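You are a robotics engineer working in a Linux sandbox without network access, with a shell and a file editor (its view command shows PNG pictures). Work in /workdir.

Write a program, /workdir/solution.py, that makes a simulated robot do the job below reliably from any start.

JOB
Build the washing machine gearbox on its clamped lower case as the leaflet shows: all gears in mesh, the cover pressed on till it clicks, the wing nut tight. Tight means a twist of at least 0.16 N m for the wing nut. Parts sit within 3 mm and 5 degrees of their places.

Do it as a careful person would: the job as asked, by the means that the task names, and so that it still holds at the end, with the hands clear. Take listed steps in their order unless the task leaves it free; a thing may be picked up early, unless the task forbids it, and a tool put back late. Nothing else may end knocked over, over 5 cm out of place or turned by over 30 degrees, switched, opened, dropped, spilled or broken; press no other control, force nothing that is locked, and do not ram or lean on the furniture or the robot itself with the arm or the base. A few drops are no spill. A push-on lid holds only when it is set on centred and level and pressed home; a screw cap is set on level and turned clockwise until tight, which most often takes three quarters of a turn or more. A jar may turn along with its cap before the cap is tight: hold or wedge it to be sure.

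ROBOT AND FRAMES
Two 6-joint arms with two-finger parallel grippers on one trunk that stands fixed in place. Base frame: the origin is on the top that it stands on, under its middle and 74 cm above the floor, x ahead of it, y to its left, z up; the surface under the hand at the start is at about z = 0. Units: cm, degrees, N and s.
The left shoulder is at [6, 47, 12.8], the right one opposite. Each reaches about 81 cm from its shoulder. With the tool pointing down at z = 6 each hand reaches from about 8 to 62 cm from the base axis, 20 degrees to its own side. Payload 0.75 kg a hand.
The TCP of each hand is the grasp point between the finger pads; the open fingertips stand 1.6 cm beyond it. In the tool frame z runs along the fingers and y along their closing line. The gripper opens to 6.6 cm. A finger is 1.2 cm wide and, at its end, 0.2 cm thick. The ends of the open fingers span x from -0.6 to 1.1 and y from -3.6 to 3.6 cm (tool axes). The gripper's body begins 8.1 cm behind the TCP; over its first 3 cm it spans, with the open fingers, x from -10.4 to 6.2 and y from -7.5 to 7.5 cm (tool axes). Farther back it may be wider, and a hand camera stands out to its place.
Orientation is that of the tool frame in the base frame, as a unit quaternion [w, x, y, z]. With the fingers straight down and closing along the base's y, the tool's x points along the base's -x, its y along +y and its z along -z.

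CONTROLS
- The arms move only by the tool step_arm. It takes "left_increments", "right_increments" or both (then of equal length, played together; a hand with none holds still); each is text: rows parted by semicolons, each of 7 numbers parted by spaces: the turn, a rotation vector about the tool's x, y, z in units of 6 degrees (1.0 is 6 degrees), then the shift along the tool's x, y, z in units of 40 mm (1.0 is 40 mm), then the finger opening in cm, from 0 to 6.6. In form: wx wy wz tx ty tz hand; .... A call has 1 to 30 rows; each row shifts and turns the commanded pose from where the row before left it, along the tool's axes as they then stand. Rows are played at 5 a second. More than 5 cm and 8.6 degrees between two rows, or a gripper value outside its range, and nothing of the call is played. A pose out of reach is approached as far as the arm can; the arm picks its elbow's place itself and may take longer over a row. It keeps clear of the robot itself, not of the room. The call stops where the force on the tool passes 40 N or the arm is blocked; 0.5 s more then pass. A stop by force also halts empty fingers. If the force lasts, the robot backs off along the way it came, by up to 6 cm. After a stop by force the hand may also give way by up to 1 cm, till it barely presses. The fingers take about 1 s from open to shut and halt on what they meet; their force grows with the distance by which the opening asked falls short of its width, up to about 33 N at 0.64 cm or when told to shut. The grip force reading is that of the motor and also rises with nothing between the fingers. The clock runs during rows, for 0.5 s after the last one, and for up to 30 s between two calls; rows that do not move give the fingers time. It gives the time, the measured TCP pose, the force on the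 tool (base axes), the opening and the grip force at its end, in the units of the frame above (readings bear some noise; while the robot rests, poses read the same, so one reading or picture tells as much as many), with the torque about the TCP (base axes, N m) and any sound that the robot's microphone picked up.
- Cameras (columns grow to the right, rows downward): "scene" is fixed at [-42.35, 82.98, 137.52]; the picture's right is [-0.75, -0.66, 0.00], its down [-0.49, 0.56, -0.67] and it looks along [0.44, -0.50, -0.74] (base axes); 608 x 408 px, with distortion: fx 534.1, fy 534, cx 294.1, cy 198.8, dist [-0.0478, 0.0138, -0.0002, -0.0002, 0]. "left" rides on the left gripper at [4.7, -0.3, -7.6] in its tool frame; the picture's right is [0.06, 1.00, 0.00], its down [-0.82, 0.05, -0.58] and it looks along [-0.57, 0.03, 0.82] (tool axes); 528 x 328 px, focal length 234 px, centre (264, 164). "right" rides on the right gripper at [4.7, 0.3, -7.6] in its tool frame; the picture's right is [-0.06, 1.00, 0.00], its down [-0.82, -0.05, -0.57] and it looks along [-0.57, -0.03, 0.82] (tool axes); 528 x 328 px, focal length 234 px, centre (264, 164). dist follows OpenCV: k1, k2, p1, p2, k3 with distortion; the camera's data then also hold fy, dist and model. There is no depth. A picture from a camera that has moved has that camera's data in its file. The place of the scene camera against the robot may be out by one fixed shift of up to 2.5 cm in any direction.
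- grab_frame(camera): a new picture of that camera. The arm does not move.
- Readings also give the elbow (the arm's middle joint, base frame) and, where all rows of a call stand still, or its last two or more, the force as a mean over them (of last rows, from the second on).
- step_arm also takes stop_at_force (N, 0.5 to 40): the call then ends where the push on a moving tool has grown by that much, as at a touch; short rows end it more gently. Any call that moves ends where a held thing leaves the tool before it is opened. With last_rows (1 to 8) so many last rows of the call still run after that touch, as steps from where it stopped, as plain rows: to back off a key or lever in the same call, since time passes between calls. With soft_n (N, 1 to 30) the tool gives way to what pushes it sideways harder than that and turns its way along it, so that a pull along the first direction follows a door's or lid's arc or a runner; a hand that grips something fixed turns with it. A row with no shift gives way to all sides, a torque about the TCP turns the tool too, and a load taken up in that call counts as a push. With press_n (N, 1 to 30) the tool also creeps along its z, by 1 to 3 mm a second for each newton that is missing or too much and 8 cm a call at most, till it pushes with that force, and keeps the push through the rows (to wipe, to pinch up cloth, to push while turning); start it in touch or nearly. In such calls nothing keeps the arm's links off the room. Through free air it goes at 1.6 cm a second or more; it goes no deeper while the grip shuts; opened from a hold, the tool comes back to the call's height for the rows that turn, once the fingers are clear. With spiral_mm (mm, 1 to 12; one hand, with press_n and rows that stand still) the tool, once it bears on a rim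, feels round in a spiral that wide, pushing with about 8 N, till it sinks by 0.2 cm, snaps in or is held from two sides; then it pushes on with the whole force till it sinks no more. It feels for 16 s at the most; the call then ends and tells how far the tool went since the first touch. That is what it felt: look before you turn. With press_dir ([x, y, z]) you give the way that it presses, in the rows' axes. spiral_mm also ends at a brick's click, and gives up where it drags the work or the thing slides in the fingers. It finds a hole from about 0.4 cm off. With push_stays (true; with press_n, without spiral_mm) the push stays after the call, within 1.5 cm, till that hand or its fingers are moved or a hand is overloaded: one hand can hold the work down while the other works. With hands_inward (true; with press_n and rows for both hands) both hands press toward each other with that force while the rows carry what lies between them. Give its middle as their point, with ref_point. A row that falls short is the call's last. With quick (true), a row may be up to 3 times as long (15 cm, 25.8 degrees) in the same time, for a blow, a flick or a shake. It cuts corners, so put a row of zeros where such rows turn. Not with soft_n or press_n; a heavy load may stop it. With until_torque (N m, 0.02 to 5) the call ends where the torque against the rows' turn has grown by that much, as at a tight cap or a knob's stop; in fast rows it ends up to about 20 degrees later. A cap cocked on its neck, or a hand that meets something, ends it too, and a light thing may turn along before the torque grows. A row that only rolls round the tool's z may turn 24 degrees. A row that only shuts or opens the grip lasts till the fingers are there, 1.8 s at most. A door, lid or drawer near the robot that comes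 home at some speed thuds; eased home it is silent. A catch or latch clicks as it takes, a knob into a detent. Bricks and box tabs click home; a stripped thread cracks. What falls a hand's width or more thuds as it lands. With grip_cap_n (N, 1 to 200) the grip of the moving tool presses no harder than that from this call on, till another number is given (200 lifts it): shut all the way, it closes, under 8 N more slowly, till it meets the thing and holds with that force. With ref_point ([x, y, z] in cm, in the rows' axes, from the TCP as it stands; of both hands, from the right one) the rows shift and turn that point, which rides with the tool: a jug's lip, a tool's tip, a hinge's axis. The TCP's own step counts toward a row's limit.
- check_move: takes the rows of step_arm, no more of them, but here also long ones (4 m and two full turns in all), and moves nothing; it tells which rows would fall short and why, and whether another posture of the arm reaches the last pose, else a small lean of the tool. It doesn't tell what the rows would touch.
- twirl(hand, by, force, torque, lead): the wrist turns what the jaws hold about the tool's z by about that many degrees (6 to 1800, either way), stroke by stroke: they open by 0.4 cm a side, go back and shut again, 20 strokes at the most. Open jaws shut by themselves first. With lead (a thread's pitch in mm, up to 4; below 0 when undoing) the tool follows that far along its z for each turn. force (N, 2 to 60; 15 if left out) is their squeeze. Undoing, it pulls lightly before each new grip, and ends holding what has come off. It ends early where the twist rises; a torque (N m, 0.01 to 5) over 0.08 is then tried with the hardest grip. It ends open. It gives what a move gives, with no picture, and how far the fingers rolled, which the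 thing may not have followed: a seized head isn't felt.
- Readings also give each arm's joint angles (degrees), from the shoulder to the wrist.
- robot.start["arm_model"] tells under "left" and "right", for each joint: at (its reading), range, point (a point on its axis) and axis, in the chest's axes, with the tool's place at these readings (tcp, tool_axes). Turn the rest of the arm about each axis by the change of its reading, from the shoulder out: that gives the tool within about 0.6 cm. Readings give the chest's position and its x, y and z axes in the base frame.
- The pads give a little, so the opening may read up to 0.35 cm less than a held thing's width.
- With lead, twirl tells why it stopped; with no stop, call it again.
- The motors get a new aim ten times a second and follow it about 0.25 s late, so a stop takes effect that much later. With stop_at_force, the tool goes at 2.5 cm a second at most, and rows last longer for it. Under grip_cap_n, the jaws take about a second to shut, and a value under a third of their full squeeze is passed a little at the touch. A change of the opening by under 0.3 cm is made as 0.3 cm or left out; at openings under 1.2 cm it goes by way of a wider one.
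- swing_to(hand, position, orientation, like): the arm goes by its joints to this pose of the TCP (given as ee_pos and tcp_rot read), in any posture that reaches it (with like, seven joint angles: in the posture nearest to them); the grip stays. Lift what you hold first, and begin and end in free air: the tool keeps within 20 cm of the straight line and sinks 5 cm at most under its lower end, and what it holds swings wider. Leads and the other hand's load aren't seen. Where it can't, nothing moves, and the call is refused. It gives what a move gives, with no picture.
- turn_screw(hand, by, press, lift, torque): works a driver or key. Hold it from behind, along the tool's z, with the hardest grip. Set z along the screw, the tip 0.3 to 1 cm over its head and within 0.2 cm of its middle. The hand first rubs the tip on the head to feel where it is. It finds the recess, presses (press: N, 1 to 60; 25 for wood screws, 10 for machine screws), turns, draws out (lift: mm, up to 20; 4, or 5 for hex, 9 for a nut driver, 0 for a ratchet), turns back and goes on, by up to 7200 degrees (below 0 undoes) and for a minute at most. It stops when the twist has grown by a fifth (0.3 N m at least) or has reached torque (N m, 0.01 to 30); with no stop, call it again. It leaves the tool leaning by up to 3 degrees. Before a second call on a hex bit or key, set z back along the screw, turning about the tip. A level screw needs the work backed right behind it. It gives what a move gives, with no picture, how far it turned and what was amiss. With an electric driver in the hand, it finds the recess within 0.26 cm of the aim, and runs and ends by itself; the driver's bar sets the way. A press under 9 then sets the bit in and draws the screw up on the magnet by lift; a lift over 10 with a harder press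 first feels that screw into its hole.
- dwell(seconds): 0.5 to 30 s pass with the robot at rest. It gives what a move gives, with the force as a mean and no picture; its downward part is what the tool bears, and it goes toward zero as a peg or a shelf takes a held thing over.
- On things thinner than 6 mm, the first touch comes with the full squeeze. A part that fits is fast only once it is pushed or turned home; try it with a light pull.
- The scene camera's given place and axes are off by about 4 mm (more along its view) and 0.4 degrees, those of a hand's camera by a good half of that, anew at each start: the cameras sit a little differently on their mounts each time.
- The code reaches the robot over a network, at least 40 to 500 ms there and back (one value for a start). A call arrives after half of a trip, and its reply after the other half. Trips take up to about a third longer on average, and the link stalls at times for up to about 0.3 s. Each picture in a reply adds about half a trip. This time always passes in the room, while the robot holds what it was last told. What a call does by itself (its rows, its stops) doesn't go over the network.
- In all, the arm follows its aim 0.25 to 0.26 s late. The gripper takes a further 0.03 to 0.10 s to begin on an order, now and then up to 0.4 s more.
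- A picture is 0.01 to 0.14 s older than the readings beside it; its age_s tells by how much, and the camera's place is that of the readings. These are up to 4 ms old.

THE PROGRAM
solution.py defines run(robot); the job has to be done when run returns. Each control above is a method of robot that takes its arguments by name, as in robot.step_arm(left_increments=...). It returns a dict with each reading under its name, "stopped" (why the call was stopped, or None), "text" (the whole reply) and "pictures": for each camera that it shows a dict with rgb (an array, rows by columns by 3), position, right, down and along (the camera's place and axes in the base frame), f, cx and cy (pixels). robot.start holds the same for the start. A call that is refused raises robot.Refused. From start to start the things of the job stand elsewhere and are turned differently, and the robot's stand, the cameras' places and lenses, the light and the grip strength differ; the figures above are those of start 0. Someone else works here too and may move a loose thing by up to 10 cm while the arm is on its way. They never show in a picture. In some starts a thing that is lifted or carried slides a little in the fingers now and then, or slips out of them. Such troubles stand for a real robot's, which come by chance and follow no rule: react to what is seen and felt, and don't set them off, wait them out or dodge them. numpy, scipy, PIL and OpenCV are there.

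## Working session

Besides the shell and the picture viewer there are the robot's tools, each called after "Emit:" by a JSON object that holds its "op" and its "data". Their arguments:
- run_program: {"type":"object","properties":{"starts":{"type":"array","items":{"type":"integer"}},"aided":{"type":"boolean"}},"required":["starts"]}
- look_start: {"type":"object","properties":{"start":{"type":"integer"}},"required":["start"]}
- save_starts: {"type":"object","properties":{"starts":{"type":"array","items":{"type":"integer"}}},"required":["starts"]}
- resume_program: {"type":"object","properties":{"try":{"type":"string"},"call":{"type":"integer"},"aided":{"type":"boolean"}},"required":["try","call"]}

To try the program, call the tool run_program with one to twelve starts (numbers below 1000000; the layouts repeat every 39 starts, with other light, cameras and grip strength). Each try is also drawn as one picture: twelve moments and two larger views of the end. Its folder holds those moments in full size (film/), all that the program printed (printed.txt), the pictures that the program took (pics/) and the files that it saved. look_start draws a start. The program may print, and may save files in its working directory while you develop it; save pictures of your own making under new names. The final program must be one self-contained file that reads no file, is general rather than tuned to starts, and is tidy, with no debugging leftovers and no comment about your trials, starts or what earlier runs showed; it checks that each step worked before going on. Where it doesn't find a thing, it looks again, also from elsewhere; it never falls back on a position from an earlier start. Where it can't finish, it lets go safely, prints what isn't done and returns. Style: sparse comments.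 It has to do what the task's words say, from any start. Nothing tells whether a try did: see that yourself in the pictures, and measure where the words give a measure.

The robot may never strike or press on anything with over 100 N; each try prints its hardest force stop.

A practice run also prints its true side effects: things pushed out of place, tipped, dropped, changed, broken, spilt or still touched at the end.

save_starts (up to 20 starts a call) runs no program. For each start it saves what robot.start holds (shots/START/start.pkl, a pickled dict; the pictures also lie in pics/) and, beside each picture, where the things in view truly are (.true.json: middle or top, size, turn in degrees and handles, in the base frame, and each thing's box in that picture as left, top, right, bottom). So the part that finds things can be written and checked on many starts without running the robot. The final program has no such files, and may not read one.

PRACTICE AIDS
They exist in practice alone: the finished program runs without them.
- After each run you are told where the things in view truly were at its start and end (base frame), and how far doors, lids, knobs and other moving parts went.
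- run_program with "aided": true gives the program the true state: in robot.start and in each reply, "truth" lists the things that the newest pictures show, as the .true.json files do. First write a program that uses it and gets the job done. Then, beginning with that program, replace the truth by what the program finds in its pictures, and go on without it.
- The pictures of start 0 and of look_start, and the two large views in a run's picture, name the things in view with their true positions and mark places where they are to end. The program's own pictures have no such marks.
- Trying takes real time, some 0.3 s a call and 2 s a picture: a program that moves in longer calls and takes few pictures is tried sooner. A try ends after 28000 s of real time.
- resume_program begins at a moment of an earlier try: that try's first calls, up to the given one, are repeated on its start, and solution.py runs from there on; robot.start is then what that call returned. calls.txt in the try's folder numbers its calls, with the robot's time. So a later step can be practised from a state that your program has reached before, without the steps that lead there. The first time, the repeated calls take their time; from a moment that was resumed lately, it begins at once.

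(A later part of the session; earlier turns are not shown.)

```bash
cd /workdir && cat src/e_arm.py src/f_bench.py
```

```text
# ---------------------------------------------------------------- the arms

class Trouble(Exception):
    """A step did not work."""


class Arm:
    """One arm. Its joints stick and sag, so it is told to go a little beyond where it should."""

    LOW = np.array([-170, -100, 4, -165, 12, -166])
    HIGH = np.array([170, 68, 172, 165, 122, 166])
    STIFF = np.array([75, 460, 400, 135, 65, 18])  # N cm a degree
    # Spread of what the readings miss: joint zeros, the camera's mount, bending, the bench's height.
    SPREAD = np.array([1.5, 1.5, 2, 2.5, 2.5, 3, 0.25, 0.25, 0.25, 0.25, 0.25, 0.25,
                       0.6, 0.6, 0.6, 0.4, 0.1])

    def __init__(self, robot, name):
        self.robot, self.name = robot, name
        self.inward = 1 if name == 'right' else -1
        self.shoulder = np.array([6, -47 * self.inward, 12.8])
        self.error = np.zeros(len(self.SPREAD))
        self.trail = np.zeros((2, 6))
        self.opening = 6.6
        self.take(robot.start)
        self.aim = self.bench = self.load = None
        self.nominal_mount = inv(self.forward(self.q)) @ camera_frame(robot.start['pictures'][name])

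    def take(self, reply):
        self.reply = reply
        self.width = reply[self.name + '_width']
        turn = Rotation.from_quat(np.roll(reply[self.name + '_tcp_rot'], -1))
        self.q = self.inverse(frame(reply[self.name + '_ee_pos'], turn.as_matrix()))

    def forward(self, q):
        upper = rz(q[0]) @ ry(q[1])
        fore = upper @ ry(q[2])
        hand = fore @ rz(q[3]) @ ry(q[4]) @ rz(q[5])
        return frame(self.shoulder + upper @ [5.955, 0, 30] + 30 * fore[:, 2] + 19.97 * hand[:, 2], hand)

    def inverse(self, T):
        wrist = T[:3, 3] - 19.97 * T[:3, 2] - self.shoulder
        waist, d, upper = bearing(wrist), norm(wrist), 30.585
        lift = bearing([wrist[2], norm(wrist[:2])]) - acos((upper ** 2 + d * d - 900) / (2 * upper * d))
        elbow = acos((d * d - upper ** 2 - 900) / (60 * upper))
        M = (rz(waist) @ ry(lift + elbow)).T @ T[:3, :3]
        return np.array([waist, lift - 11.227, elbow + 11.227,
                         bearing(M[:, 2]), acos(M[2, 2]), bearing(M[2] * [-1, 1, 1])])

    @staticmethod
    def levers(q):
        """How far the upper arm, the forearm and the hand point outward."""
        hand = ry(q[1] + q[2]) @ rz(q[3]) @ ry(q[4])
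        return np.sin(np.radians(q[1] + 11.2)), np.sin(np.radians(q[1] + q[2])), hand[0, 2]

    def offsets(self, q, error):
        upper, fore, hand = self.levers(q)
        return error[:6] + [0, error[12] * upper + error[13] * fore, error[14] * fore, 0, error[15] * hand, 0]

    def tool(self, q=None, error=None):
        """Where the tool truly is at these readings."""
        q = self.q if q is None else q
        error = self.error if error is None else error
        return raised(self.forward(q + self.offsets(q, error)), error[16])

    def mount(self, error=None):
        return nudge(frame(), (self.error if error is None else error)[6:12]) @ self.nominal_mount

    def joints(self, T):
        q = self.inverse(raised(T, -self.error[16]))
        return q - self.offsets(q - self.offsets(q, self.error), self.error)

    def allows(self, q, spare=0.0):
        return q[2] > 24 + 2 * spare and np.all((q > self.LOW + spare) & (q < self.HIGH - spare))

    def sticking(self, q):
        """Reading less aim, for each joint as it turns backward (row 0) and forward (row 1)."""
        upper, fore, hand = self.levers(q)
        sag = np.array([0, 1.15 * upper + 0.6 * fore + 0.1 * hand, 0.45 * fore + 0.1 * hand, 0, 0.2 * hand, 0])
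        grip = np.array([0.17, 0.35, 0.25, 0.15, 0.2, 0.22]) + 0.58 * abs(sag)
        return np.array([sag + grip, sag - grip]) + self.trail

    def give(self, q, force):
        """How far the joints give under a force at the fingertips."""
        tip = apply(self.forward(q), TIP)
        J = np.array([apply(self.forward(q + 0.01 * e), TIP) - tip for e in np.eye(6)]) / np.radians(0.01)
        return J @ force / self.STIFF

    def attitude(self, T):
        R = rz(-bearing(T[:3, 3] - self.shoulder)) @ T[:3, :3] @ DOWN
        return Rotation.from_matrix(R).as_euler('YXZ', degrees=True)

    def pose(self, azimuth, radius, z, attitude=(0, 0, 0)):
        R = rz(azimuth) @ Rotation.from_euler('YXZ', attitude, degrees=True).as_matrix() @ DOWN
        return frame(self.shoulder * [1, 1, 0] + radius * heading(azimuth) + z * UP, R)

    def line(self, A, B, step):
        """Poses along a straight line, bent outward where it would come near the arm's base."""
        a, b = A[:3, 3] - self.shoulder, B[:3, 3] - self.shoulder
        ea, eb = self.attitude(A), self.attitude(B)
        turn = norm(eb - ea + [0, 0, bearing(b) - bearing(a)])
        n = int(np.ceil(max(norm(b - a) / step, turn / min(7, 5 * step), 0.01)))
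        least = min(norm(a[:2]), norm(b[:2]), 32)
        poses = []
        for t in np.arange(1, n + 1) / n:
            p = a + t * (b - a)
            poses.append(self.pose(bearing(p), max(norm(p[:2]), least), p[2] + self.shoulder[2], ea + t * (eb - ea)))
        return poses

    def call(self, control, **options):
        self.take(getattr(self.robot, control)(**options))
        note('call', arm=self.name, control=control, options=options, reply=self.reply, q=self.q, aim=self.aim) #dbg
        if self.reply['stopped'] or 'out of reach' in self.reply['text']:
            self.aim = None
            raise Trouble('the %s arm stopped: %s' % (self.name, self.reply['stopped'] or 'out of reach'))

    def send(self, rows, **options):
        for i in range(0, len(rows), 30):
            text = '; '.join(' '.join('%.5f' % v for v in (*row[:3] / 6, *row[3:] / 4, self.opening))
                             for row in rows[i:i + 30])
            self.call('step_arm', **{self.name + '_increments': text}, **options)

    def anchor(self):
        """Rows count from the robot's last aim; where that is unknown, set it to the present pose."""
        if self.aim is None:
            aim = self.forward(self.q - self.sticking(self.q).mean(0))
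            try:
                self.call('swing_to', hand=self.name, position=aim[:3, 3].tolist(),
                          orientation=np.roll(Rotation.from_matrix(aim[:3, :3]).as_quat(), 1).tolist())
            except self.robot.Refused:
                aim = self.forward(self.q)
            self.aim = aim

    def follow(self, poses, push=0.0, relax=True, **options):
        """Go through these true poses, with a downward push in N at each. Relaxed, the arm does not creep on."""
        self.anchor()
        path = [self.joints(T) for T in poses]
        if not all(self.allows(q, -3) for q in path):
            raise Trouble('a pose is beyond the %s arm' % self.name)
        aims, q, way, run = [], self.q, np.zeros(6), np.zeros(6)
        for goal, force in zip(path, np.broadcast_to(push, len(path))):
            back, ahead = self.sticking(goal)
            way = np.clip(way + (goal - q) / 0.06, -1, 1)
            q, run = goal, goal - q + run * (run * (goal - q) >= 0)
            calm = goal - (back + ahead) / 2
            aims.append(calm + way * (back - ahead) / 2 + (self.give(goal, -force * UP) if force else 0))
        rows = []
        for aim in aims + (aims[-1:] * 4 + [calm] if relax else aims[-1:]):
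            T = self.forward(aim)
            d = gap(self.aim, T)
            n = int(np.ceil(max(norm(d[:3]) / 8.4, norm(d[3:]) / 4.9, 0.01)))
            rows += [np.r_[d[:3], rot(-d[:3] * k / n) @ d[3:]] / n for k in range(n)]
            self.aim = T
        self.send(rows, **options)
        note('follow', arm=self.name, goal=goal, q=self.q, aim=aims[-1], run=run, push=push, relax=relax, way=way, trail=self.trail.copy()) #dbg
        for j in np.flatnonzero(relax * abs(run) > 0.4):
            self.trail[int(run[j] > 0), j] += 0.4 * np.clip(self.q[j] - q[j], -0.4, 0.4)

    def move(self, *goals, step=2.0, **options):
        poses = [self.tool()]
        for goal in goals:
            poses += self.line(poses[-1], goal, step) + [goal] * int(norm(gap(poses[-1], goal)[3:]) > 3)
        self.follow(poses[1:], **options)

    def rest(self):
        self.follow([self.tool()], relax=False)

    def miss(self, goal, point=TIP):
        return apply(self.tool(), point) - apply(goal, point)

    def settle(self, goal, point=TIP, within=0.08):
        for _ in range(4):
            miss = self.miss(goal, point)
            if norm(miss[:2]) < within and abs(miss[2]) < 2 * within and norm(gap(self.tool(), goal)[:3]) < 1:
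                break
            self.move(goal)
            within *= 1.15

    def roll(self, by):
        self.anchor()
        n = int(abs(by) / 23.9) + 1
        self.aim = self.aim @ frame(R=rz(by))
        self.send([np.array([0, 0, by / n, 0, 0, 0])] * n)

    def jaws(self, opening, wait=1):
        self.opening = min(opening, 6.6)
        self.send([np.zeros(6)] * (1 + wait))


# ---------------------------------------------------------------- what stands where

class Thing:
    def __init__(self, kind, bench, slots):
        self.kind, self.bench, self.slots = kind, bench, slots
        self.evidence = 0.0

    @property
    def pose(self):
        x, y, yaw = self.bench.state[self.slots]
        return upright([x, y, 0], yaw)

    def distance(self, p):
        return norm(self.pose[:2, 3] - p[:2])


class Bench:
    """A Kalman filter over the arms' errors and the places of the things on the bench."""

    UNMODELLED = np.diag([0.25, 0.25, 0.12, 0.035, 0.035, 0.06]) ** 2

    def __init__(self, arms):
        n = len(Arm.SPREAD)
        self.slots = {arm: n * k + np.arange(n) for k, arm in enumerate(arms)}
        self.state = np.zeros(n * len(arms))
        self.covariance = np.diag(np.tile(Arm.SPREAD, len(arms)) ** 2)
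        self.things = []

    def add(self, kind, T, spread=3.0):
        thing = Thing(kind, self, len(self.state) + np.arange(3))
        self.state = np.r_[self.state, T[:2, 3], yaw_of(T)]
        self.covariance = np.pad(self.covariance, (0, 3))
        self.covariance[thing.slots, thing.slots] = spread ** 2, spread ** 2, 100
        self.things.append(thing)
        return thing

    def loosen(self, thing, shift, turn):
        self.covariance[thing.slots, thing.slots] += shift ** 2, shift ** 2, turn ** 2

    def jacobian(self, view, T, thing=None):
        """How a thing at T would seem displaced in this view, for each entry of the state."""
        arm, J = view.arm, np.zeros((6, len(self.state)))
        for slot, e in zip(self.slots[arm], arm.error + 1e-3 * np.eye(len(arm.error))):
            J[:, slot] = gap(T, view.camera @ inv(arm.tool(view.q, e) @ arm.mount(e)) @ T) / 1e-3
        if thing:
            J[3:, thing.slots[:2]], J[2, thing.slots[2]] = T[:2, :3].T, 1
        return J

    def doubt(self, view, T, thing=None):
        J = self.jacobian(view, T, thing)
        return 2 * J @ self.covariance @ J.T + 4 * self.UNMODELLED

    def correct(self, view, J, surprise, noise):
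        gain = self.covariance @ J.T @ inv(J @ self.covariance @ J.T + noise)
        self.state = self.state + gain @ surprise
        self.covariance = self.covariance - gain @ J @ self.covariance
        self.covariance = (self.covariance + self.covariance.T) / 2
        slots = self.slots[view.arm]
        self.covariance[slots[:6], slots[:6]] += 0.015 ** 2
        for arm, slots in self.slots.items():
            arm.error = self.state[slots]
        view.place()

    def update(self, view, thing, fit):
        """Take in a sighting. The fit's pose is brought in line with the corrected camera."""
        seen = inv(view.camera) @ fit.pose
        period = thing.kind.period
        self.state[thing.slots[2]] += period * np.round(yaw_of(inv(thing.pose) @ fit.pose) / period)
        if period == 1:
            self.loosen(thing, 0, 10)
        J, surprise = self.jacobian(view, thing.pose, thing), gap(thing.pose, fit.pose)
        sight = inv(fit.pose) @ np.r_[view.eye, 1]
        blur = np.r_[0, 0, 0, sight[:3]] * 0.25 * norm(sight[:3]) / (view.f * min(thing.kind.radius, 5))
        noise = inv(fit.information / 2 + 1e-3 * np.eye(6)) + self.UNMODELLED + np.outer(blur, blur)

        def misfit():
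            return surprise @ np.linalg.solve(J @ self.covariance @ J.T + noise, surprise)

        note('update', kind=thing.kind.name, surprise=surprise, misfit=misfit()) #dbg
        if misfit() > 25 and thing.kind is not CASE:
            self.loosen(thing, 3, 30)
        self.correct(view, J, surprise, noise * max(1, misfit() / 12))
        thing.evidence += fit.score ** 2
        fit.pose = view.camera @ seen

    def sight_fingers(self, view):
        """The fingertips in the picture tell how the camera sits on its mount."""
        body, loose = [(view.fingers, frame())], np.diag([0.2, 0.2, 0.2, 0.4, 0.4, 0.4]) ** 2
        starts = [view.tool @ frame([0, 0, z]) for z in np.arange(-0.6, 0.7, 0.2)]
        fit = view.fit(body, view.search(body, starts, 30, False)[0], view.tool, loose, screened=False)
        note('fit', kind='fingers', fit=fit.__dict__.copy(), rel=gap(fit.pose, view.tool)) #dbg
        if fit.score > 0.55:
            J = np.eye(len(self.state))[self.slots[view.arm][6:12]]
            noise = inv(fit.information + inv(loose)) + np.diag([0.3, 0.3, 0.2, 0.04, 0.03, 0.05]) ** 2
            self.correct(view, J, gap(fit.pose, view.tool), noise)

    def check(self, view, kind, T, doubt):
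        fit = view.match(kind, T, doubt)
        off = gap(T, fit.pose @ frame(R=rz(-yaw_of(inv(T) @ fit.pose))))
        stands = np.all(abs(off[[0, 1, 5]]) < 3 * np.sqrt(np.diag(doubt))[[0, 1, 5]] + [1, 1, 0.1])
        colour = view.coloured(kind, fit.pose)
        note('fit', kind=kind.name, fit=fit.__dict__.copy(), colour=colour, stands=stands, T=T, doubt=doubt) #dbg
        return fit if stands and fit.score > kind.least and colour > 0.3 else None

    def locate(self, view, thing):
        doubt = self.doubt(view, thing.pose, thing) + np.diag([0, 0, 0, 0.3, 0.3, 0]) ** 2
        fit = self.check(view, thing.kind, thing.pose, doubt)
        if fit:
            self.update(view, thing, fit)
        return fit

    def scan(self, view, kinds):
        """Find things of these kinds anywhere in the view, and enter them."""
        found = []
        for kind, place in view.candidates(kinds):
            T = frame(place)
            slack = 0.3 + 0.08 * kind.radius
            fit = self.check(view, kind, T, self.doubt(view, T) + np.diag([0, 0, 90, slack, slack, 0]) ** 2)
            if fit and (not kind.ears or view.eared(kind, fit.pose) > 2):
                found.append((kind, fit, inv(view.camera) @ fit.pose))
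        entered = []
        for kind, fit, seen in sorted(found, key=lambda f: -f[1].score - (f[0].radius > 3)):
            fit.pose = view.camera @ seen
            p = fit.pose[:3, 3]
            if any(t.distance(p) < 0.6 * (t.kind.radius + kind.radius) for t in entered):
                continue
            known = [t for t in self.things if t.kind is kind and t not in entered
                     and t.distance(p) < 1.7 + 2 * np.sqrt(np.diag(self.doubt(view, t.pose, t))[3:5].sum())]
            thing = min(known, key=lambda t: t.distance(p)) if known else self.add(kind, fit.pose)
            self.update(view, thing, fit)
            entered.append(thing)
        return entered
```

```bash
cd /workdir && cat src/g_plan.py dev/dbg.py build.py
```

```text
# ---------------------------------------------------------------- grips and ways

FINGER = np.array([[x, y, z] for x, y, z in ((0.35, 0.2, 1.56), (-0.7, 1.1, -0.5), (1.3, 1.1, -0.5),
                                             (-1.5, 2.2, -3), (1.8, 2.2, -3), (-2.4, 2.8, -5.5), (2.7, 2.8, -5.5))])
PALM = np.array([[x, k * y, -8.1] for k in (1, -1) for x, y in ((-10.4, 2.5), (-6.5, 2.5), (-3, 7.5), (3, 7.5), (6.2, 2.5))])
POSTS = [(-2, 0, 9, 100), (6, 47, 10, 14), (6, -47, 10, 14)]  # the robot's own mast and bases: x, y, radius, top


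def hand_at(point, facing, lean):
    """The tool in a part's frame, leaning about its closing line so that the pads stay upright."""
    return frame(point + 0.4 * abs(np.sin(np.radians(lean))) * UP, rz(facing) @ ry(-lean) @ DOWN) @ frame(-TIP)


def crowding(T, opening, obstacles):
    """How far the hand at T reaches into the margin round these upright cylinders."""
    finger = FINGER + [0, opening / 2, 0]
    P = apply(T, np.vstack([finger, finger * [1, -1, 1], PALM]))
    x, y, r, top = np.array(obstacles + POSTS, float).T[:, :, None]
    clear = np.maximum(np.hypot(P[:, 0] - x, P[:, 1] - y) - r, P[:, 2] - top)
    return max(0.0, 1.2 - clear.min())


def strain(arm, T, lift):
    """How awkward the tool pose T is, if the arm must also be able to rise from it."""
    low, high = arm.joints(T), arm.joints(raised(T, lift))
    if not (arm.allows(low, 2) and arm.allows(high, 1)):
        return np.inf
    return ((low[5] / 90) ** 2 + (low[3] / 45) ** 2 + (max(0, -10 - min(low[1], high[1])) / 6) ** 2
            + (max(0, 40 - high[2]) / 12) ** 2)


def eased(arm, T):
    """T, leant inward or outward as far as the arm needs to pass there."""
    side = np.cross(UP, unit((T[:3, 3] - arm.shoulder) * [1, 1, 0]))
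    for lean in sorted(range(-40, 42, 2), key=abs):
        leant = frame(T[:3, 3], rot(lean * side) @ T[:3, :3])
        q = arm.joints(leant)
        if arm.allows(q) and q[1] > -25:
            return leant
    return T


def pickups(arm, kind, T, obstacles, leans=(0, 8, -8, 16, -16, 24, -24)):
    """The ways to take a part that stands at T, as (cost, tool in the part's frame), best first."""
    found = []
    for (point, facing), lean in itertools.product(kind.holds, leans):
        G = hand_at(point, facing, lean)
        cost = strain(arm, T @ G, kind.height - point[2] + 3) + (lean / 12) ** 2
        if cost < np.inf:
            found.append((cost + 6 * crowding(T @ G, kind.width + 2, obstacles) ** 2, G))
    return sorted(found, key=lambda pair: pair[0])


def placing(arm, kind, G, seats):
    """Of these seats for a part held as G, the easiest, as (cost, seat)."""
    return min(((strain(arm, T @ G, kind.entries[0] + 1.2), T) for T in seats), key=lambda pair: pair[0])


def way_to(arm, goal, obstacles, hang=0.0, radius=0.0):
    """Poses that lead over the obstacles to the goal, for a load that hangs so far below the fingertips."""
    start = arm.tool()
    level = [start] + arm.line(start, goal, 2.5)
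    x, y, r, top = np.array(obstacles, float).T
    poses = []
    for T in level:
        tip = apply(T, TIP)
        beside = np.hypot(x - tip[0], y - tip[1]) - r - max(radius, arm.width / 2 + 1.5) - 1.5
        height = max(3.1, (top - 2 * np.maximum(beside, 0)).max()) + 1.3 + hang
        poses.append(eased(arm, raised(T, max(0, height - tip[2]))))
    rise, sink = arm.line(start, poses[0], 2.0), arm.line(poses[-1], goal, 2.0)
    return [eased(arm, T) for T in rise + poses + poses[-1:] + sink] + [goal]


import pickle, traceback, time, base64, zlib, io
LOG = []
np.set_printoptions(precision=2, suppress=True, linewidth=200)
TRUTH = {}
OUT = open('say.txt', 'w')
def note(tag, **k):
    if 'reply' in k: k['reply'] = {a: b for a, b in k['reply'].items() if a not in ('pictures', 'truth')}
    LOG.append(dict(tag=tag, **k))
def say(*a):
    print('[%d %.0fs]' % (SPY.n, SPY.t), *a, file=OUT, flush=True)
def truth_gap(kind, T, case=None):
    """truth less estimate (relative to the case if given): x y z, yaw, true tilt"""
    c = [t for t in TRUTH.get('now') or [] if kind.name in t['name']]
    if not c: return ''
    mid = apply(T, [0, 0, kind.height / 2])
    t = min(c, key=lambda t: norm(mid - t['centre']))
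    d, y = t['centre'] - mid, t['yaw'] - yaw_of(T)
    if case is not None and 'case' in TRUTH:
        d[:2] -= np.array(TRUTH['case']['centre'][:2]) - case[:2, 3]; y -= wrap(TRUTH['case']['yaw'] - yaw_of(case), 180)
    return '{T %s yaw %.0f tilt %s/%.1f foot %s}' % (d, wrap(y, kind.period), t['tilt'], tilt_of(T), t['foot_top_z'][0])
def extra_text(r):
    return [l for l in r['text'].split('\n') if not l.startswith(('t:', 'left_', 'right_', 'chest', 'left joints', 'right joints'))]
class Spy:
    def __init__(s, robot): s.robot = robot; s.start = robot.start; s.Refused = robot.Refused; s.n = 0; s.t = 0
    def __getattr__(s, name):
        f = getattr(s.robot, name)
        def g(**k):
            try: r = f(**k)
            except s.Refused as e:
                s.n += 1; say('REFUSED', name, e); raise
            s.n += 1; s.t = r.get('t', s.t)
            if name == 'grab_frame':
                note('pic', n=s.n, cam=k['camera'], pic=r['pictures'][k['camera']], truth=r.get('truth'))
                TRUTH['now'] = r.get('truth')
                for t in r.get('truth') or []:
                    if 'lower case' in t['name']: TRUTH['case'] = t
            elif extra_text(r) or r['stopped']: say('TEXT', r['stopped'], extra_text(r))
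            return r
        return g
class _P(pickle.Pickler):
    def persistent_id(s, o):
        if isinstance(o, Kind): return 'K' + [k for k, v in globals().items() if v is o][0]
        if isinstance(o, Spy): return 'KSPY'
        if isinstance(o, type) and globals().get(o.__name__) is o and o.__module__ == Job.__module__: return 'K' + o.__name__
class _U(pickle.Unpickler):
    def persistent_load(s, k): return globals()[k[1:]]
def checkpoint(job, tag=''):
    b = io.BytesIO(); _P(b, 2).dump((job, SPY.n, TRUTH))
    open('ck_%d.pkl' % SPY.n, 'wb').write(b.getvalue())
    say('==== checkpoint', tag or job.todo[0].name)
def _restore(self, robot):
    job, SPY.n, t = _U(io.BytesIO(zlib.decompress(base64.b64decode(RESUME)))).load(); TRUTH.update(t)
    self.__dict__.update(job.__dict__)
if 'RESUME' in globals(): Job.__init__ = _restore
_run = run
def run(robot):
    global SPY
    SPY = Spy(robot)
    note('start', start={k: v for k, v in robot.start.items()})
    t0 = time.time()
    try: _run(SPY)
    except Exception as e: say(traceback.format_exc()); print('EXC', repr(e))
    finally:
        print('wall %.0f cpu %.0f pics %d' % (time.time() - t0, time.process_time(), sum(e['tag'] == 'pic' for e in LOG)))
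        pickle.dump(LOG, open('log.pkl', 'wb'))
"""build.py [final | dev [checkpoint.pkl] [extra.py]]"""
import sys, glob, base64, zlib
s = ''.join(open(f).read() for f in sorted(glob.glob('/workdir/src/*.py')))
if 'final' in sys.argv:
    s = ''.join(l for l in s.splitlines(True) if not l.rstrip().endswith('#dbg'))
else:
    for a in sys.argv[1:]:
        if a.endswith('.pkl'): s += '\nRESUME = %r\n' % base64.b64encode(zlib.compress(open(a, 'rb').read()))
        if a.endswith('.py'): s += open(a).read()
    s += open('/workdir/dev/dbg.py').read()
compile(s, 'solution.py', 'exec')
open('/workdir/solution.py', 'w').write(s)
print(len(s.splitlines()), 'lines')
```

```bash
cd /workdir && cat src/h_job.py
```

```text
# ---------------------------------------------------------------- the job

class Load:
    """A held part and its pose in the tool frame."""

    PLAY = np.array([1.5, 3.0, 3.0, 0.1, 0.06, 0.1])  # about and along the tool's axes, at the fingertips

    def __init__(self, kind, pose):
        self.kind, self.pose = kind, pose
        self.covariance = self.play()
        self.score = 0.0

    def play(self):
        J = np.array([gap(self.pose, nudge(frame(TIP), 1e-3 * e) @ frame(-TIP) @ self.pose)
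                      for e in np.diag(self.PLAY)]) / 1e-3
        return J.T @ J

    def sight(self, view):
        """Follow the part in the fingers; False if it does not show there."""
        body, T = [(self.kind.shape, frame())], view.tool @ self.pose
        fit = view.fit(body, T, T, self.play())
        if fit.score < max(self.kind.least, 0.85 * self.score):
            starts = [view.tool @ frame(TIP, ry(a) @ rz(b)) @ frame(-TIP) @ self.pose
                      for a in range(-18, 19, 6) for b in range(-12, 13, 6)]
            others = [view.fit(body, S, S, 4 * self.play()) for S in view.search(body, starts, 20)[:4]]
            fit = max([fit] + [f for f in others if f.score > 1.1 * fit.score], key=lambda f: f.score)
        if self.kind is RING:
            fit.pose = view.by_ears(RING, fit.pose, 25)
        note('fit', kind='held ' + self.kind.name, fit=fit.__dict__.copy(), rel=gap(T, fit.pose)) #dbg
        if fit.score < 0.7 * self.kind.least:
            return False
        surprise = gap(T, fit.pose)
        noise = inv(fit.information / 2 + 1e-3 * np.eye(6)) + np.diag([0.3, 0.3, 0.2, 0.02, 0.02, 0.03]) ** 2
        prior = self.covariance + 0.01 * self.play()
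        if surprise @ np.linalg.solve(prior + noise, surprise) > 16:
            say('slid', surprise) #dbg
            prior = prior + 9 * self.play()
        gain = prior @ inv(prior + noise)
        self.pose, self.covariance, self.score = nudge(self.pose, gain @ surprise), prior - gain @ prior, fit.score
        view.screens.append((self.kind.shape, view.tool @ self.pose))
        return True


class Job:
    SURVEY = (60, 40, -15), (80, 28, -28), (32, 38, -15), (5, 28, -28)  # azimuth, radius, lean

    def __init__(self, robot):
        self.robot = robot
        self.arms = Arm(robot, 'right'), Arm(robot, 'left')
        self.bench = Bench(self.arms)
        self.todo = list(ORDER)
        self.built = []  # kinds with their poses in the case's frame
        self.case = self.main = self.drive = self.lost = None
        self.busy = self.arms[1]

    # ---- looking

    def look(self, arm):
        picture = self.robot.grab_frame(camera=arm.name)['pictures'][arm.name]
        arm.q = arm.inverse(camera_frame(picture) @ inv(arm.nominal_mount))
        view = View(picture, arm)
        note('view', arm=arm.name, q=arm.q, width=arm.width, error=arm.error, load=arm.load and arm.load.pose) #dbg
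        if arm.bench is None:
            arm.bench = view.bench_colour()
        if arm.load and not arm.load.sight(view):
            raise Trouble('the %s does not show in the fingers' % arm.load.kind.name)
        return view

    def loose(self, kind):
        return [t for t in self.bench.things if t.kind is kind]

    def weed(self):
        """Keep only the best-attested things, as many as there can be."""
        kept, wanted = [], self.todo + [CASE]
        for t in sorted(self.bench.things, key=lambda t: -t.evidence - 10 * (t.kind.radius > 3)):
            if t.kind in wanted and all(k.distance(t.pose[:3, 3]) > 0.6 * (k.kind.radius + t.kind.radius) for k in kept):
                wanted.remove(t.kind)
                kept.append(t)
        self.bench.things = kept
        return wanted

    def survey(self):
        for arm in self.arms:
            self.use(arm)
            for azimuth, radius, lean in self.SURVEY:
                arm.move(arm.pose(azimuth * arm.inward, radius, 22, (-lean, 0, 0)), step=3.0)
                view = self.look(arm)
                self.bench.sight_fingers(view)
                self.bench.scan(view, KINDS)
        missing = self.weed()
        say('survey misses', [k.name for k in missing]) #dbg
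        if CASE in missing:
            raise Trouble('the lower case is nowhere to be seen')
        self.case = self.loose(CASE)[0]
        self.main = min(self.arms, key=lambda arm: self.case.distance(arm.shoulder))

    def look_at(self, arm, place, distance, turn=0):
        """A view of this place past the open fingers, as steep as the arm can make it."""
        ray = unit(TIP - arm.mount()[:3, 3])
        facing = bearing(place - arm.shoulder) + turn
        poses = [hand_at(place, facing, lean) @ frame(ray * (10 - distance)) for lean in range(-25, 45, 5)]
        costs = [strain(arm, T, 0) + 0.3 * k + 9 * crowding(T, 6.6, self.obstacles()) for k, T in enumerate(poses)]
        self.use(arm)
        arm.opening = 6.6
        if min(costs) < np.inf:
            self.travel(arm, poses[np.argmin(costs)])
        return self.look(arm)

    def search(self, kind, near):
        """Look for a part round the place where it last was, then over the whole bench."""
        near = near * [1, 1, 0]
        arm = min(self.arms, key=lambda arm: norm((near - arm.shoulder)[:2]) - 15 * (arm is self.busy))
        wanted = len(self.loose(kind)) + 1
        for offset, turn in ((0, 0), 0), ((8, 0), 40), ((0, 8), -40), ((-8, 0), 40), ((0, -8), -40):
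            self.bench.scan(self.look_at(arm, near + [*offset, 0], 26, turn), [kind])
            self.weed()
            if len(self.loose(kind)) >= wanted:
                return
            say('not found', [(t['centre'], t['tilt']) for t in TRUTH['now'] or [] if kind.name in t['name']]) #dbg
        raise SystemError('lost') #dbg
        self.survey()

    def gearbox(self):
        body = [(CASE.shape, frame())]
        for kind, at in self.built:
            body += [(kind.round, at), (blank(1.7, 1.5), at)] if kind in (PLANET, SUN) else [(kind.shape, at)]
        return body

    def sight_case(self, view):
        """The case's pose as it shows in this view."""
        body, T = self.gearbox(), self.case.pose
        doubt = self.bench.doubt(view, T, self.case)
        reach = int(np.clip(3 * np.sqrt(doubt[3, 3] + doubt[4, 4]) * view.f / norm(T[:3, 3] - view.eye), 4, 30))
        fits = [view.fit(body, S, T, doubt) for S in [T] + view.search(body, [T], reach)]
        fit = max(fits, key=lambda f: f.score)
        note('fit', kind='gearbox', fit=fit.__dict__.copy(), rel=gap(T, fit.pose)) #dbg
        if fit.score < 0.45 or fit.length < 150:
            return self.case.pose
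        self.bench.update(view, self.case, fit)
        weight = np.linalg.solve(fit.information / 2 + inv(Bench.UNMODELLED), fit.information / 2)
        return nudge(self.case.pose, weight @ gap(self.case.pose, fit.pose))

    def sight_on_case(self, view, case, kind, at, turn=3):
        """How a part that belongs at this place in the gearbox truly sits, or None."""
        screens = view.screens
        view.screens = screens + [(k.shape, case @ T) for k, T in self.built if T is not at]
        fit = view.match(kind, case @ at, np.diag([1.5, 1.5, turn, 0.05, 0.05, 0.25]) ** 2)
        view.screens = screens
        note('fit', kind='seated ' + kind.name, fit=fit.__dict__.copy(), rel=gap(case @ at, fit.pose)) #dbg
        say('seated', kind.name, '%.2f' % fit.score, gap(case @ at, fit.pose)) #dbg
        return inv(case) @ fit.pose if fit.score > 0.8 * kind.least else None

    # ---- moving about

    def obstacles(self, but=None):
        things = [(*t.pose[:2, 3], t.kind.radius, t.kind.height) for t in self.bench.things if t not in (but, self.case)]
        x, y = self.case.pose[:2, 3]
        dowels = [(*apply(self.case.pose, [6.3 * k, 0, 0])[:2], 0.9, 5.4) for k in (1, -1)]
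        corners = [(*apply(self.case.pose, p)[:2], 2.5, 1.0) for p in box(6.4, 4.4, 0, 0)[::2]]
        parts = [(*(self.case.pose @ at)[:2, 3], min(kind.radius, 5.5), kind.seat + kind.height) for kind, at in self.built]
        return things + [(x, y, 5.5, 2.8)] + dowels + corners + parts

    def travel(self, arm, goal):
        hang = radius = 0.0
        if arm.load:
            offset = (arm.tool() @ arm.load.pose)[:3, 3] - apply(arm.tool(), TIP)
            hang, radius = max(0.0, -offset[2]), arm.load.kind.radius + norm(offset[:2])
        arm.follow(way_to(arm, goal, self.obstacles(), hang, radius))

    def park(self, arm):
        here = arm.tool()
        arm.move(eased(arm, raised(here, max(0, 16 - here[2, 3]))), arm.pose(10 * arm.inward, 36, 24), step=3.0)

    def use(self, arm):
        """Only one arm at a time is over the work."""
        if self.busy is not arm:
            self.park(self.busy)
            self.busy = arm

    # ---- picking

    def seats(self, kind):
        """Where a part of this kind may go next, in the case's frame, turned so that its teeth mesh."""
        c = self.drive
        if kind is PLANET:
            pins = [3.01 * heading(c + a) + kind.seat * UP for a in range(0, 360, 90)]
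            free = [p for p in pins if all(norm(at[:2, 3] - p[:2]) > 1 for _, at in self.built)]
            place = max(free, key=lambda p: norm(apply(self.case.pose, p) - self.main.shoulder))
        else:
            place = kind.seat * UP
        phase = {CARRIER: c, PLANET: 15 - 2 * c, SUN: 4 * c}.get(kind, 0)
        return [upright(place, phase + a) for a in range(0, 360, 15 if kind in (PULLEY, NUT) else kind.period)]

    def seat_for(self, kind, G):
        return inv(self.case.pose) @ placing(self.main, kind, G, [self.case.pose @ at for at in self.seats(kind)])[1]

    def direct_grip(self, kind, T, obstacles):
        """The best grip with which the main arm can take a part from T straight to its seat."""
        seats = [self.case.pose @ at for at in self.seats(kind)]
        grips = pickups(self.main, kind, T, obstacles, *([(0,)] if kind is NUT else []))
        best = np.inf, None
        for cost, G in grips:
            if cost < best[0]:
                best = min(best, (cost + placing(self.main, kind, G, seats)[0], G), key=lambda pair: pair[0])
        return best

    def staging(self, thing):
        """An arm, a grip and a free spot that bring a part within easy reach of the main arm."""
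        kind, obstacles = thing.kind, self.obstacles(thing)
        x, y, r, _ = np.array(obstacles + POSTS).T
        plans = []
        for arm in self.arms:
            grips = pickups(arm, kind, thing.pose, obstacles, range(-32, 49, 8))[:6]
            for spot in itertools.product(np.arange(8, 40, 1.5), np.arange(-30, 30, 1.5)) if grips else ():
                room = (np.hypot(x - spot[0], y - spot[1]) - r).min() - kind.radius
                reach = norm(spot - self.main.shoulder[:2])
                if room > 1.2 and 30 < reach < 57 and spot[0] < self.case.pose[0, 3] + 4:
                    ease = max(0, 4 - room) ** 2 + (max(0, reach - 50) / 3) ** 2 + thing.distance(np.array(spot)) / 30
                    swing = bearing(spot - arm.shoulder[:2]) - bearing(thing.pose[:3, 3] - arm.shoulder)
                    for cost, G in grips:
                        twist = arm.attitude(thing.pose @ G)[2]
                        plans.append((ease + cost / 2, arm, G, upright([*spot, 0], yaw_of(thing.pose) + swing - twist)))
        best = np.inf, None
        for cost, arm, G, T in sorted(plans, key=lambda plan: plan[0]):
            if cost < best[0]:
                cost += strain(arm, T @ G, kind.height + 3) + 6 * crowding(T @ G, kind.width + 2, obstacles) ** 2
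                best = min(best, (cost, (arm, G, T)), key=lambda pair: pair[0])
        return best

    def follow_up(self, arm, thing):
        if not self.bench.locate(self.look(arm), thing):
            self.bench.things.remove(thing)
            self.lost = thing.kind, thing.pose
            raise Trouble('the %s is not where it was' % thing.kind.name)

    def pick(self, arm, thing, G):
        kind = thing.kind
        self.use(arm)
        above = kind.height - apply(G, TIP)[2]
        facing = yaw_of(thing.pose)

        def goal(lift):
            turn = wrap(facing - yaw_of(thing.pose)) if kind in (PLANET, SUN, PULLEY) else \
                kind.period * np.round(wrap(facing - yaw_of(thing.pose)) / kind.period)
            return raised(thing.pose @ frame(R=rz(turn)) @ G, lift)

        arm.opening = 6.6
        self.travel(arm, eased(arm, goal(above + 4)))
        self.follow_up(arm, thing)
        arm.opening = min(6.6, kind.width + 2)
        arm.move(goal(above + 0.8))
        self.follow_up(arm, thing)
        arm.settle(goal(above + 0.8), within=0.15)
        arm.move(goal(0.15), step=0.6)
        self.follow_up(arm, thing)
        arm.settle(goal(0))
        say('grasp', kind.name, arm.name, 'miss', arm.miss(goal(0)), 'q', arm.q.round(), truth_gap(kind, thing.pose)) #dbg
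        pose = inv(arm.tool()) @ thing.pose
        aside = apply(inv(arm.tool()) @ goal(0), TIP)[1]
        arm.jaws(0.0, 2)
        say('width %.2f' % arm.width) #dbg
        if abs(arm.width - kind.width + 0.15) > 0.45:
            raise Trouble('the fingers did not close on the %s as they should' % kind.name)
        self.bench.things.remove(thing)
        arm.load = Load(kind, frame([0, -aside, 0]) @ pose)
        arm.move(raised(arm.tool(), 1.5), step=0.6)
        self.look(arm)
        say('held %.2f' % arm.load.score, gap(frame([0, -aside, 0]) @ pose, arm.load.pose), truth_gap(kind, arm.tool() @ arm.load.pose)) #dbg

    def release(self, arm, spread=1.2):
        """Let go of the load and rise clear of it."""
        kind, T = arm.load.kind, arm.tool() @ arm.load.pose
        arm.rest()
        arm.jaws(arm.width + spread)
        arm.load = None
        arm.move(raised(arm.tool(), T[2, 3] + kind.height + 1.2 - apply(arm.tool(), TIP)[2]), step=0.8)
        return T

    def put_down(self, arm, T):
        kind = arm.load.kind
        self.travel(arm, raised(T, 1.5) @ inv(arm.load.pose))
        self.look(arm)
        arm.move(raised(T, -0.3) @ inv(arm.load.pose), step=0.3, relax=False)
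        thing = self.bench.add(kind, self.release(arm), 0.5)
        self.follow_up(arm, thing)

    def rehearse(self, kind, G):
        """A wide part will hide the gearbox, so sight it first from where the hand will then be."""
        self.use(self.main)
        self.main.opening = 6.6
        self.travel(self.main, raised(self.case.pose @ self.seat_for(kind, G), kind.entries[0] + 0.4) @ G)
        for _ in range(2):
            self.sight_case(self.look(self.main))

    def fetch(self, kind):
        """Get a part of this kind into the main hand."""
        for _ in range(3):
            if not self.loose(kind):
                raise Trouble('no %s is to be seen' % kind.name)
            plans = [(*self.direct_grip(kind, t.pose, self.obstacles(t)), t) for t in self.loose(kind)]
            cost, G, thing = min(plans, key=lambda plan: plan[0])
            say('plan', kind.name, thing.pose[:2, 3], 'cost %.1f' % cost) #dbg
            detour, plan = self.staging(thing) if cost > 4.5 else (np.inf, None)
            if G is not None and cost < detour + 3:
                if kind in (COVER, PULLEY):
                    self.rehearse(kind, G)
                return self.pick(self.main, thing, G)
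            if plan is None:
                break
            arm, G, T = plan
            say('stage', arm.name, T[:2, 3], 'cost %.1f' % detour) #dbg
            self.pick(arm, thing, G)
            self.put_down(arm, T)
        raise Trouble('the %s is out of reach' % kind.name)

    # ---- fitting

    def height(self, seat):
        return (self.main.tool() @ self.main.load.pose)[2, 3] - seat[2, 3]

    def line_up(self, at, lift):
        """Hold the part true over its seat; gives the seat as last seen."""
        arm = self.main
        for _ in range(3):
            seat = self.sight_case(self.look(arm)) @ at
            goal, foot = raised(seat, lift) @ inv(arm.load.pose), arm.load.pose[:3, 3]
            miss = norm(arm.miss(goal, foot))
            say('line up', arm.miss(goal, foot), truth_gap(arm.load.kind, arm.tool() @ arm.load.pose, seat @ inv(at))) #dbg
            arm.settle(goal, foot)
            if miss < 0.3:
                break
        return seat

    def lower(self, seat, lift, twist):
        """Go down to this height over the seat, twisting to and fro; gives the height reached."""
        arm, start = self.main, self.height(seat)
        n = int(max(start - lift, 0) / 0.15) + 4
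        heights = np.r_[np.linspace(start, lift, n)[1:], [lift] * 4]
        turns = twist * np.sin(np.pi / 2 * np.arange(len(heights))[::-1])
        arm.follow([seat @ upright(z * UP, a) @ inv(arm.load.pose) for z, a in zip(heights, turns)], relax=False)
        say('lower %.2f -> %.2f' % (lift, self.height(seat)), gap(seat, arm.tool() @ arm.load.pose)[:5], arm.reply[arm.name + '_contact_force']) #dbg
        return self.height(seat)

    def enter(self, seat, entry, twist):
        """Peck round the spot till the part sinks past this height; gives the seat that was felt."""
        arm = self.main
        rounds = [(0, 0)] + [(0.12, a) for a in range(0, 720, 144)] + [(0.25, a) for a in range(0, 1080, 135)]
        for r, a in rounds:
            tried = frame(r * heading(a)) @ seat
            if r:
                arm.move(raised(arm.tool(), 0.3), step=0.3)
            arm.settle(raised(tried, entry + 0.3) @ inv(arm.load.pose), arm.load.pose[:3, 3])
            if self.lower(tried, entry - 0.6, twist) < entry - 0.3:
                return tried
        raise Trouble('the %s does not go in' % arm.load.kind.name)

    def insert(self):
        arm, kind = self.main, self.main.load.kind
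        at = self.seat_for(kind, inv(arm.load.pose))
        self.travel(arm, raised(self.case.pose @ at, kind.entries[0] + 1.0) @ inv(arm.load.pose))
        seat = self.line_up(at, kind.entries[0] + 0.4)
        if kind is RING:
            arm.move(raised(seat, 3.4) @ inv(arm.load.pose), step=0.8)
            seat = self.line_up(at, 3.0)
        for entry in kind.entries[kind in (RING, SUN):]:
            seat = self.enter(seat, entry, 8 / kind.radius)
        if kind is NUT:
            z = self.height(seat)
            arm.follow([seat @ upright((z - 0.1) * UP, -a) @ inv(arm.load.pose) for a in range(6, 140, 6)], relax=False)
        else:
            self.lower(seat, -0.3, 8 / kind.radius)
        if kind is COVER:
            for push in (8, 14, 20, 25):
                arm.follow([raised(seat, -0.1) @ inv(arm.load.pose)] * 3, push, relax=False)
                say('push', push, '%.2f' % self.height(seat), arm.reply[arm.name + '_contact_force']) #dbg
                if 'snap' in arm.reply['text']:
                    break
        T = inv(seat) @ self.release(arm, 0.8)
        if kind is NUT:
            at = at @ upright(T[2, 3] * UP, yaw_of(T))
        self.built.append((kind, at))
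        view = self.look(arm)
        self.sight_on_case(view, self.sight_case(view), kind, at)
        say('TRUTH', truth_gap(kind, self.case.pose @ at, self.case.pose)) #dbg

    def tighten(self):
        arm, G = self.main, hand_at(0.45 * UP, 0, 0)
        at = self.built.pop()[1]
        for k in range(20):
            arm.jaws(6.2)
            arm.roll(-110 - arm.q[5])
            view = self.look(arm)
            case = self.sight_case(view)
            seen = self.sight_on_case(view, case, NUT, at, 90)
            say([(t['name'][:8], t['foot_top_z'][0], t['yaw']) for t in TRUTH['now'] or [] if any(w in t['name'] for w in ('nut', 'sun', 'cover'))]) #dbg
            at = upright(seen[2, 3] * UP, yaw_of(seen))
            at = min((at, at @ frame(R=rz(180))), key=lambda T: abs(wrap(arm.joints(case @ T @ G)[5] + 90)))
            arm.settle(case @ at @ G, within=0.12)
            arm.jaws(2.4)
            turn = 110 - arm.q[5]
            stroke = [case @ at @ frame(R=rz(-a)) @ G for a in np.arange(4, turn, 8 if k < 9 else 4)]
            try:
                arm.follow(stroke, relax=False, until_torque=0.14)
                say('stroke', k, arm.reply['right_wrist_torque'], arm.reply['right_contact_force']) #dbg
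            except Trouble:
                a0 = -yaw_of(inv(case @ at) @ arm.tool() @ inv(G))
                for j in range(1, 40):
                    arm.follow([case @ at @ frame(R=rz(-a0 - 3 * j + d)) @ G for d in (1.5, 0)], relax=False)
                    torque = arm.reply['right_wrist_torque'][2]
                    lag = arm.inverse(arm.aim)[5] - arm.q[5]
                    self.look(arm)
                    say(' step', j, torque, 'q6 %.1f lag %.2f w %.2f' % (arm.q[5], lag, arm.width), [(t['foot_top_z'][0], t['yaw']) for t in TRUTH['now'] or [] if any(w in t['name'] for w in ('nut', 'sun'))]) #dbg
                    if abs(torque) > 1.2 or arm.q[5] > 160:
                        break
                return

    def inspect_drive(self):
        arm = self.main
        self.use(arm)
        facing = bearing(self.case.pose[:3, 3] - arm.shoulder)
        for turn, back, z in ((35, 5, 10), (-35, 5, 10), (0, 2, 7)):
            place = self.case.pose[:3, 3] - back * heading(facing + turn) + z * UP
            self.travel(arm, eased(arm, hand_at(place, facing + turn, 0)))
            view = self.look(arm)
            case = self.sight_case(view)
            at = self.sight_on_case(view, case, DRIVE, frame(CARRIER.seat * UP))
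        self.drive = wrap(yaw_of(at), 90)

    def recover(self):
        arm = self.busy
        if any(a.aim is None for a in self.arms):
            for a in self.arms:
                a.aim = None
        if arm.load:
            arm.jaws(0.0, 2)
            if arm.width > arm.load.kind.width - 0.6:
                raise SystemError('still held') #dbg
            self.lost, arm.load = (arm.load.kind, arm.tool() @ arm.load.pose), None
            say('dropped', self.lost[0].name, 'from', self.lost[1][:3, 3], 'case', self.case.pose[:2, 3]) #dbg
        else:
            arm.jaws(arm.width + 1.5)
        arm.move(eased(arm, raised(arm.tool(), 6)))
        if self.lost:
            self.search(self.lost[0], self.lost[1][:3, 3])
            self.lost = None

    def build(self):
        if self.case is None:
            self.survey()
            self.inspect_drive()
        for _ in range(16):
            try:
                while self.todo:
                    checkpoint(self) #dbg
                    self.fetch(self.todo[0])
                    self.insert()
                    self.todo.pop(0)
                break
            except Trouble as trouble:
                say('TROUBLE', trouble) #dbg
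                checkpoint(self, 'trouble') #dbg
                self.recover()
        checkpoint(self, 'tighten') #dbg
        self.tighten()


def run(robot):
    job = Job(robot)
    job.build()
```

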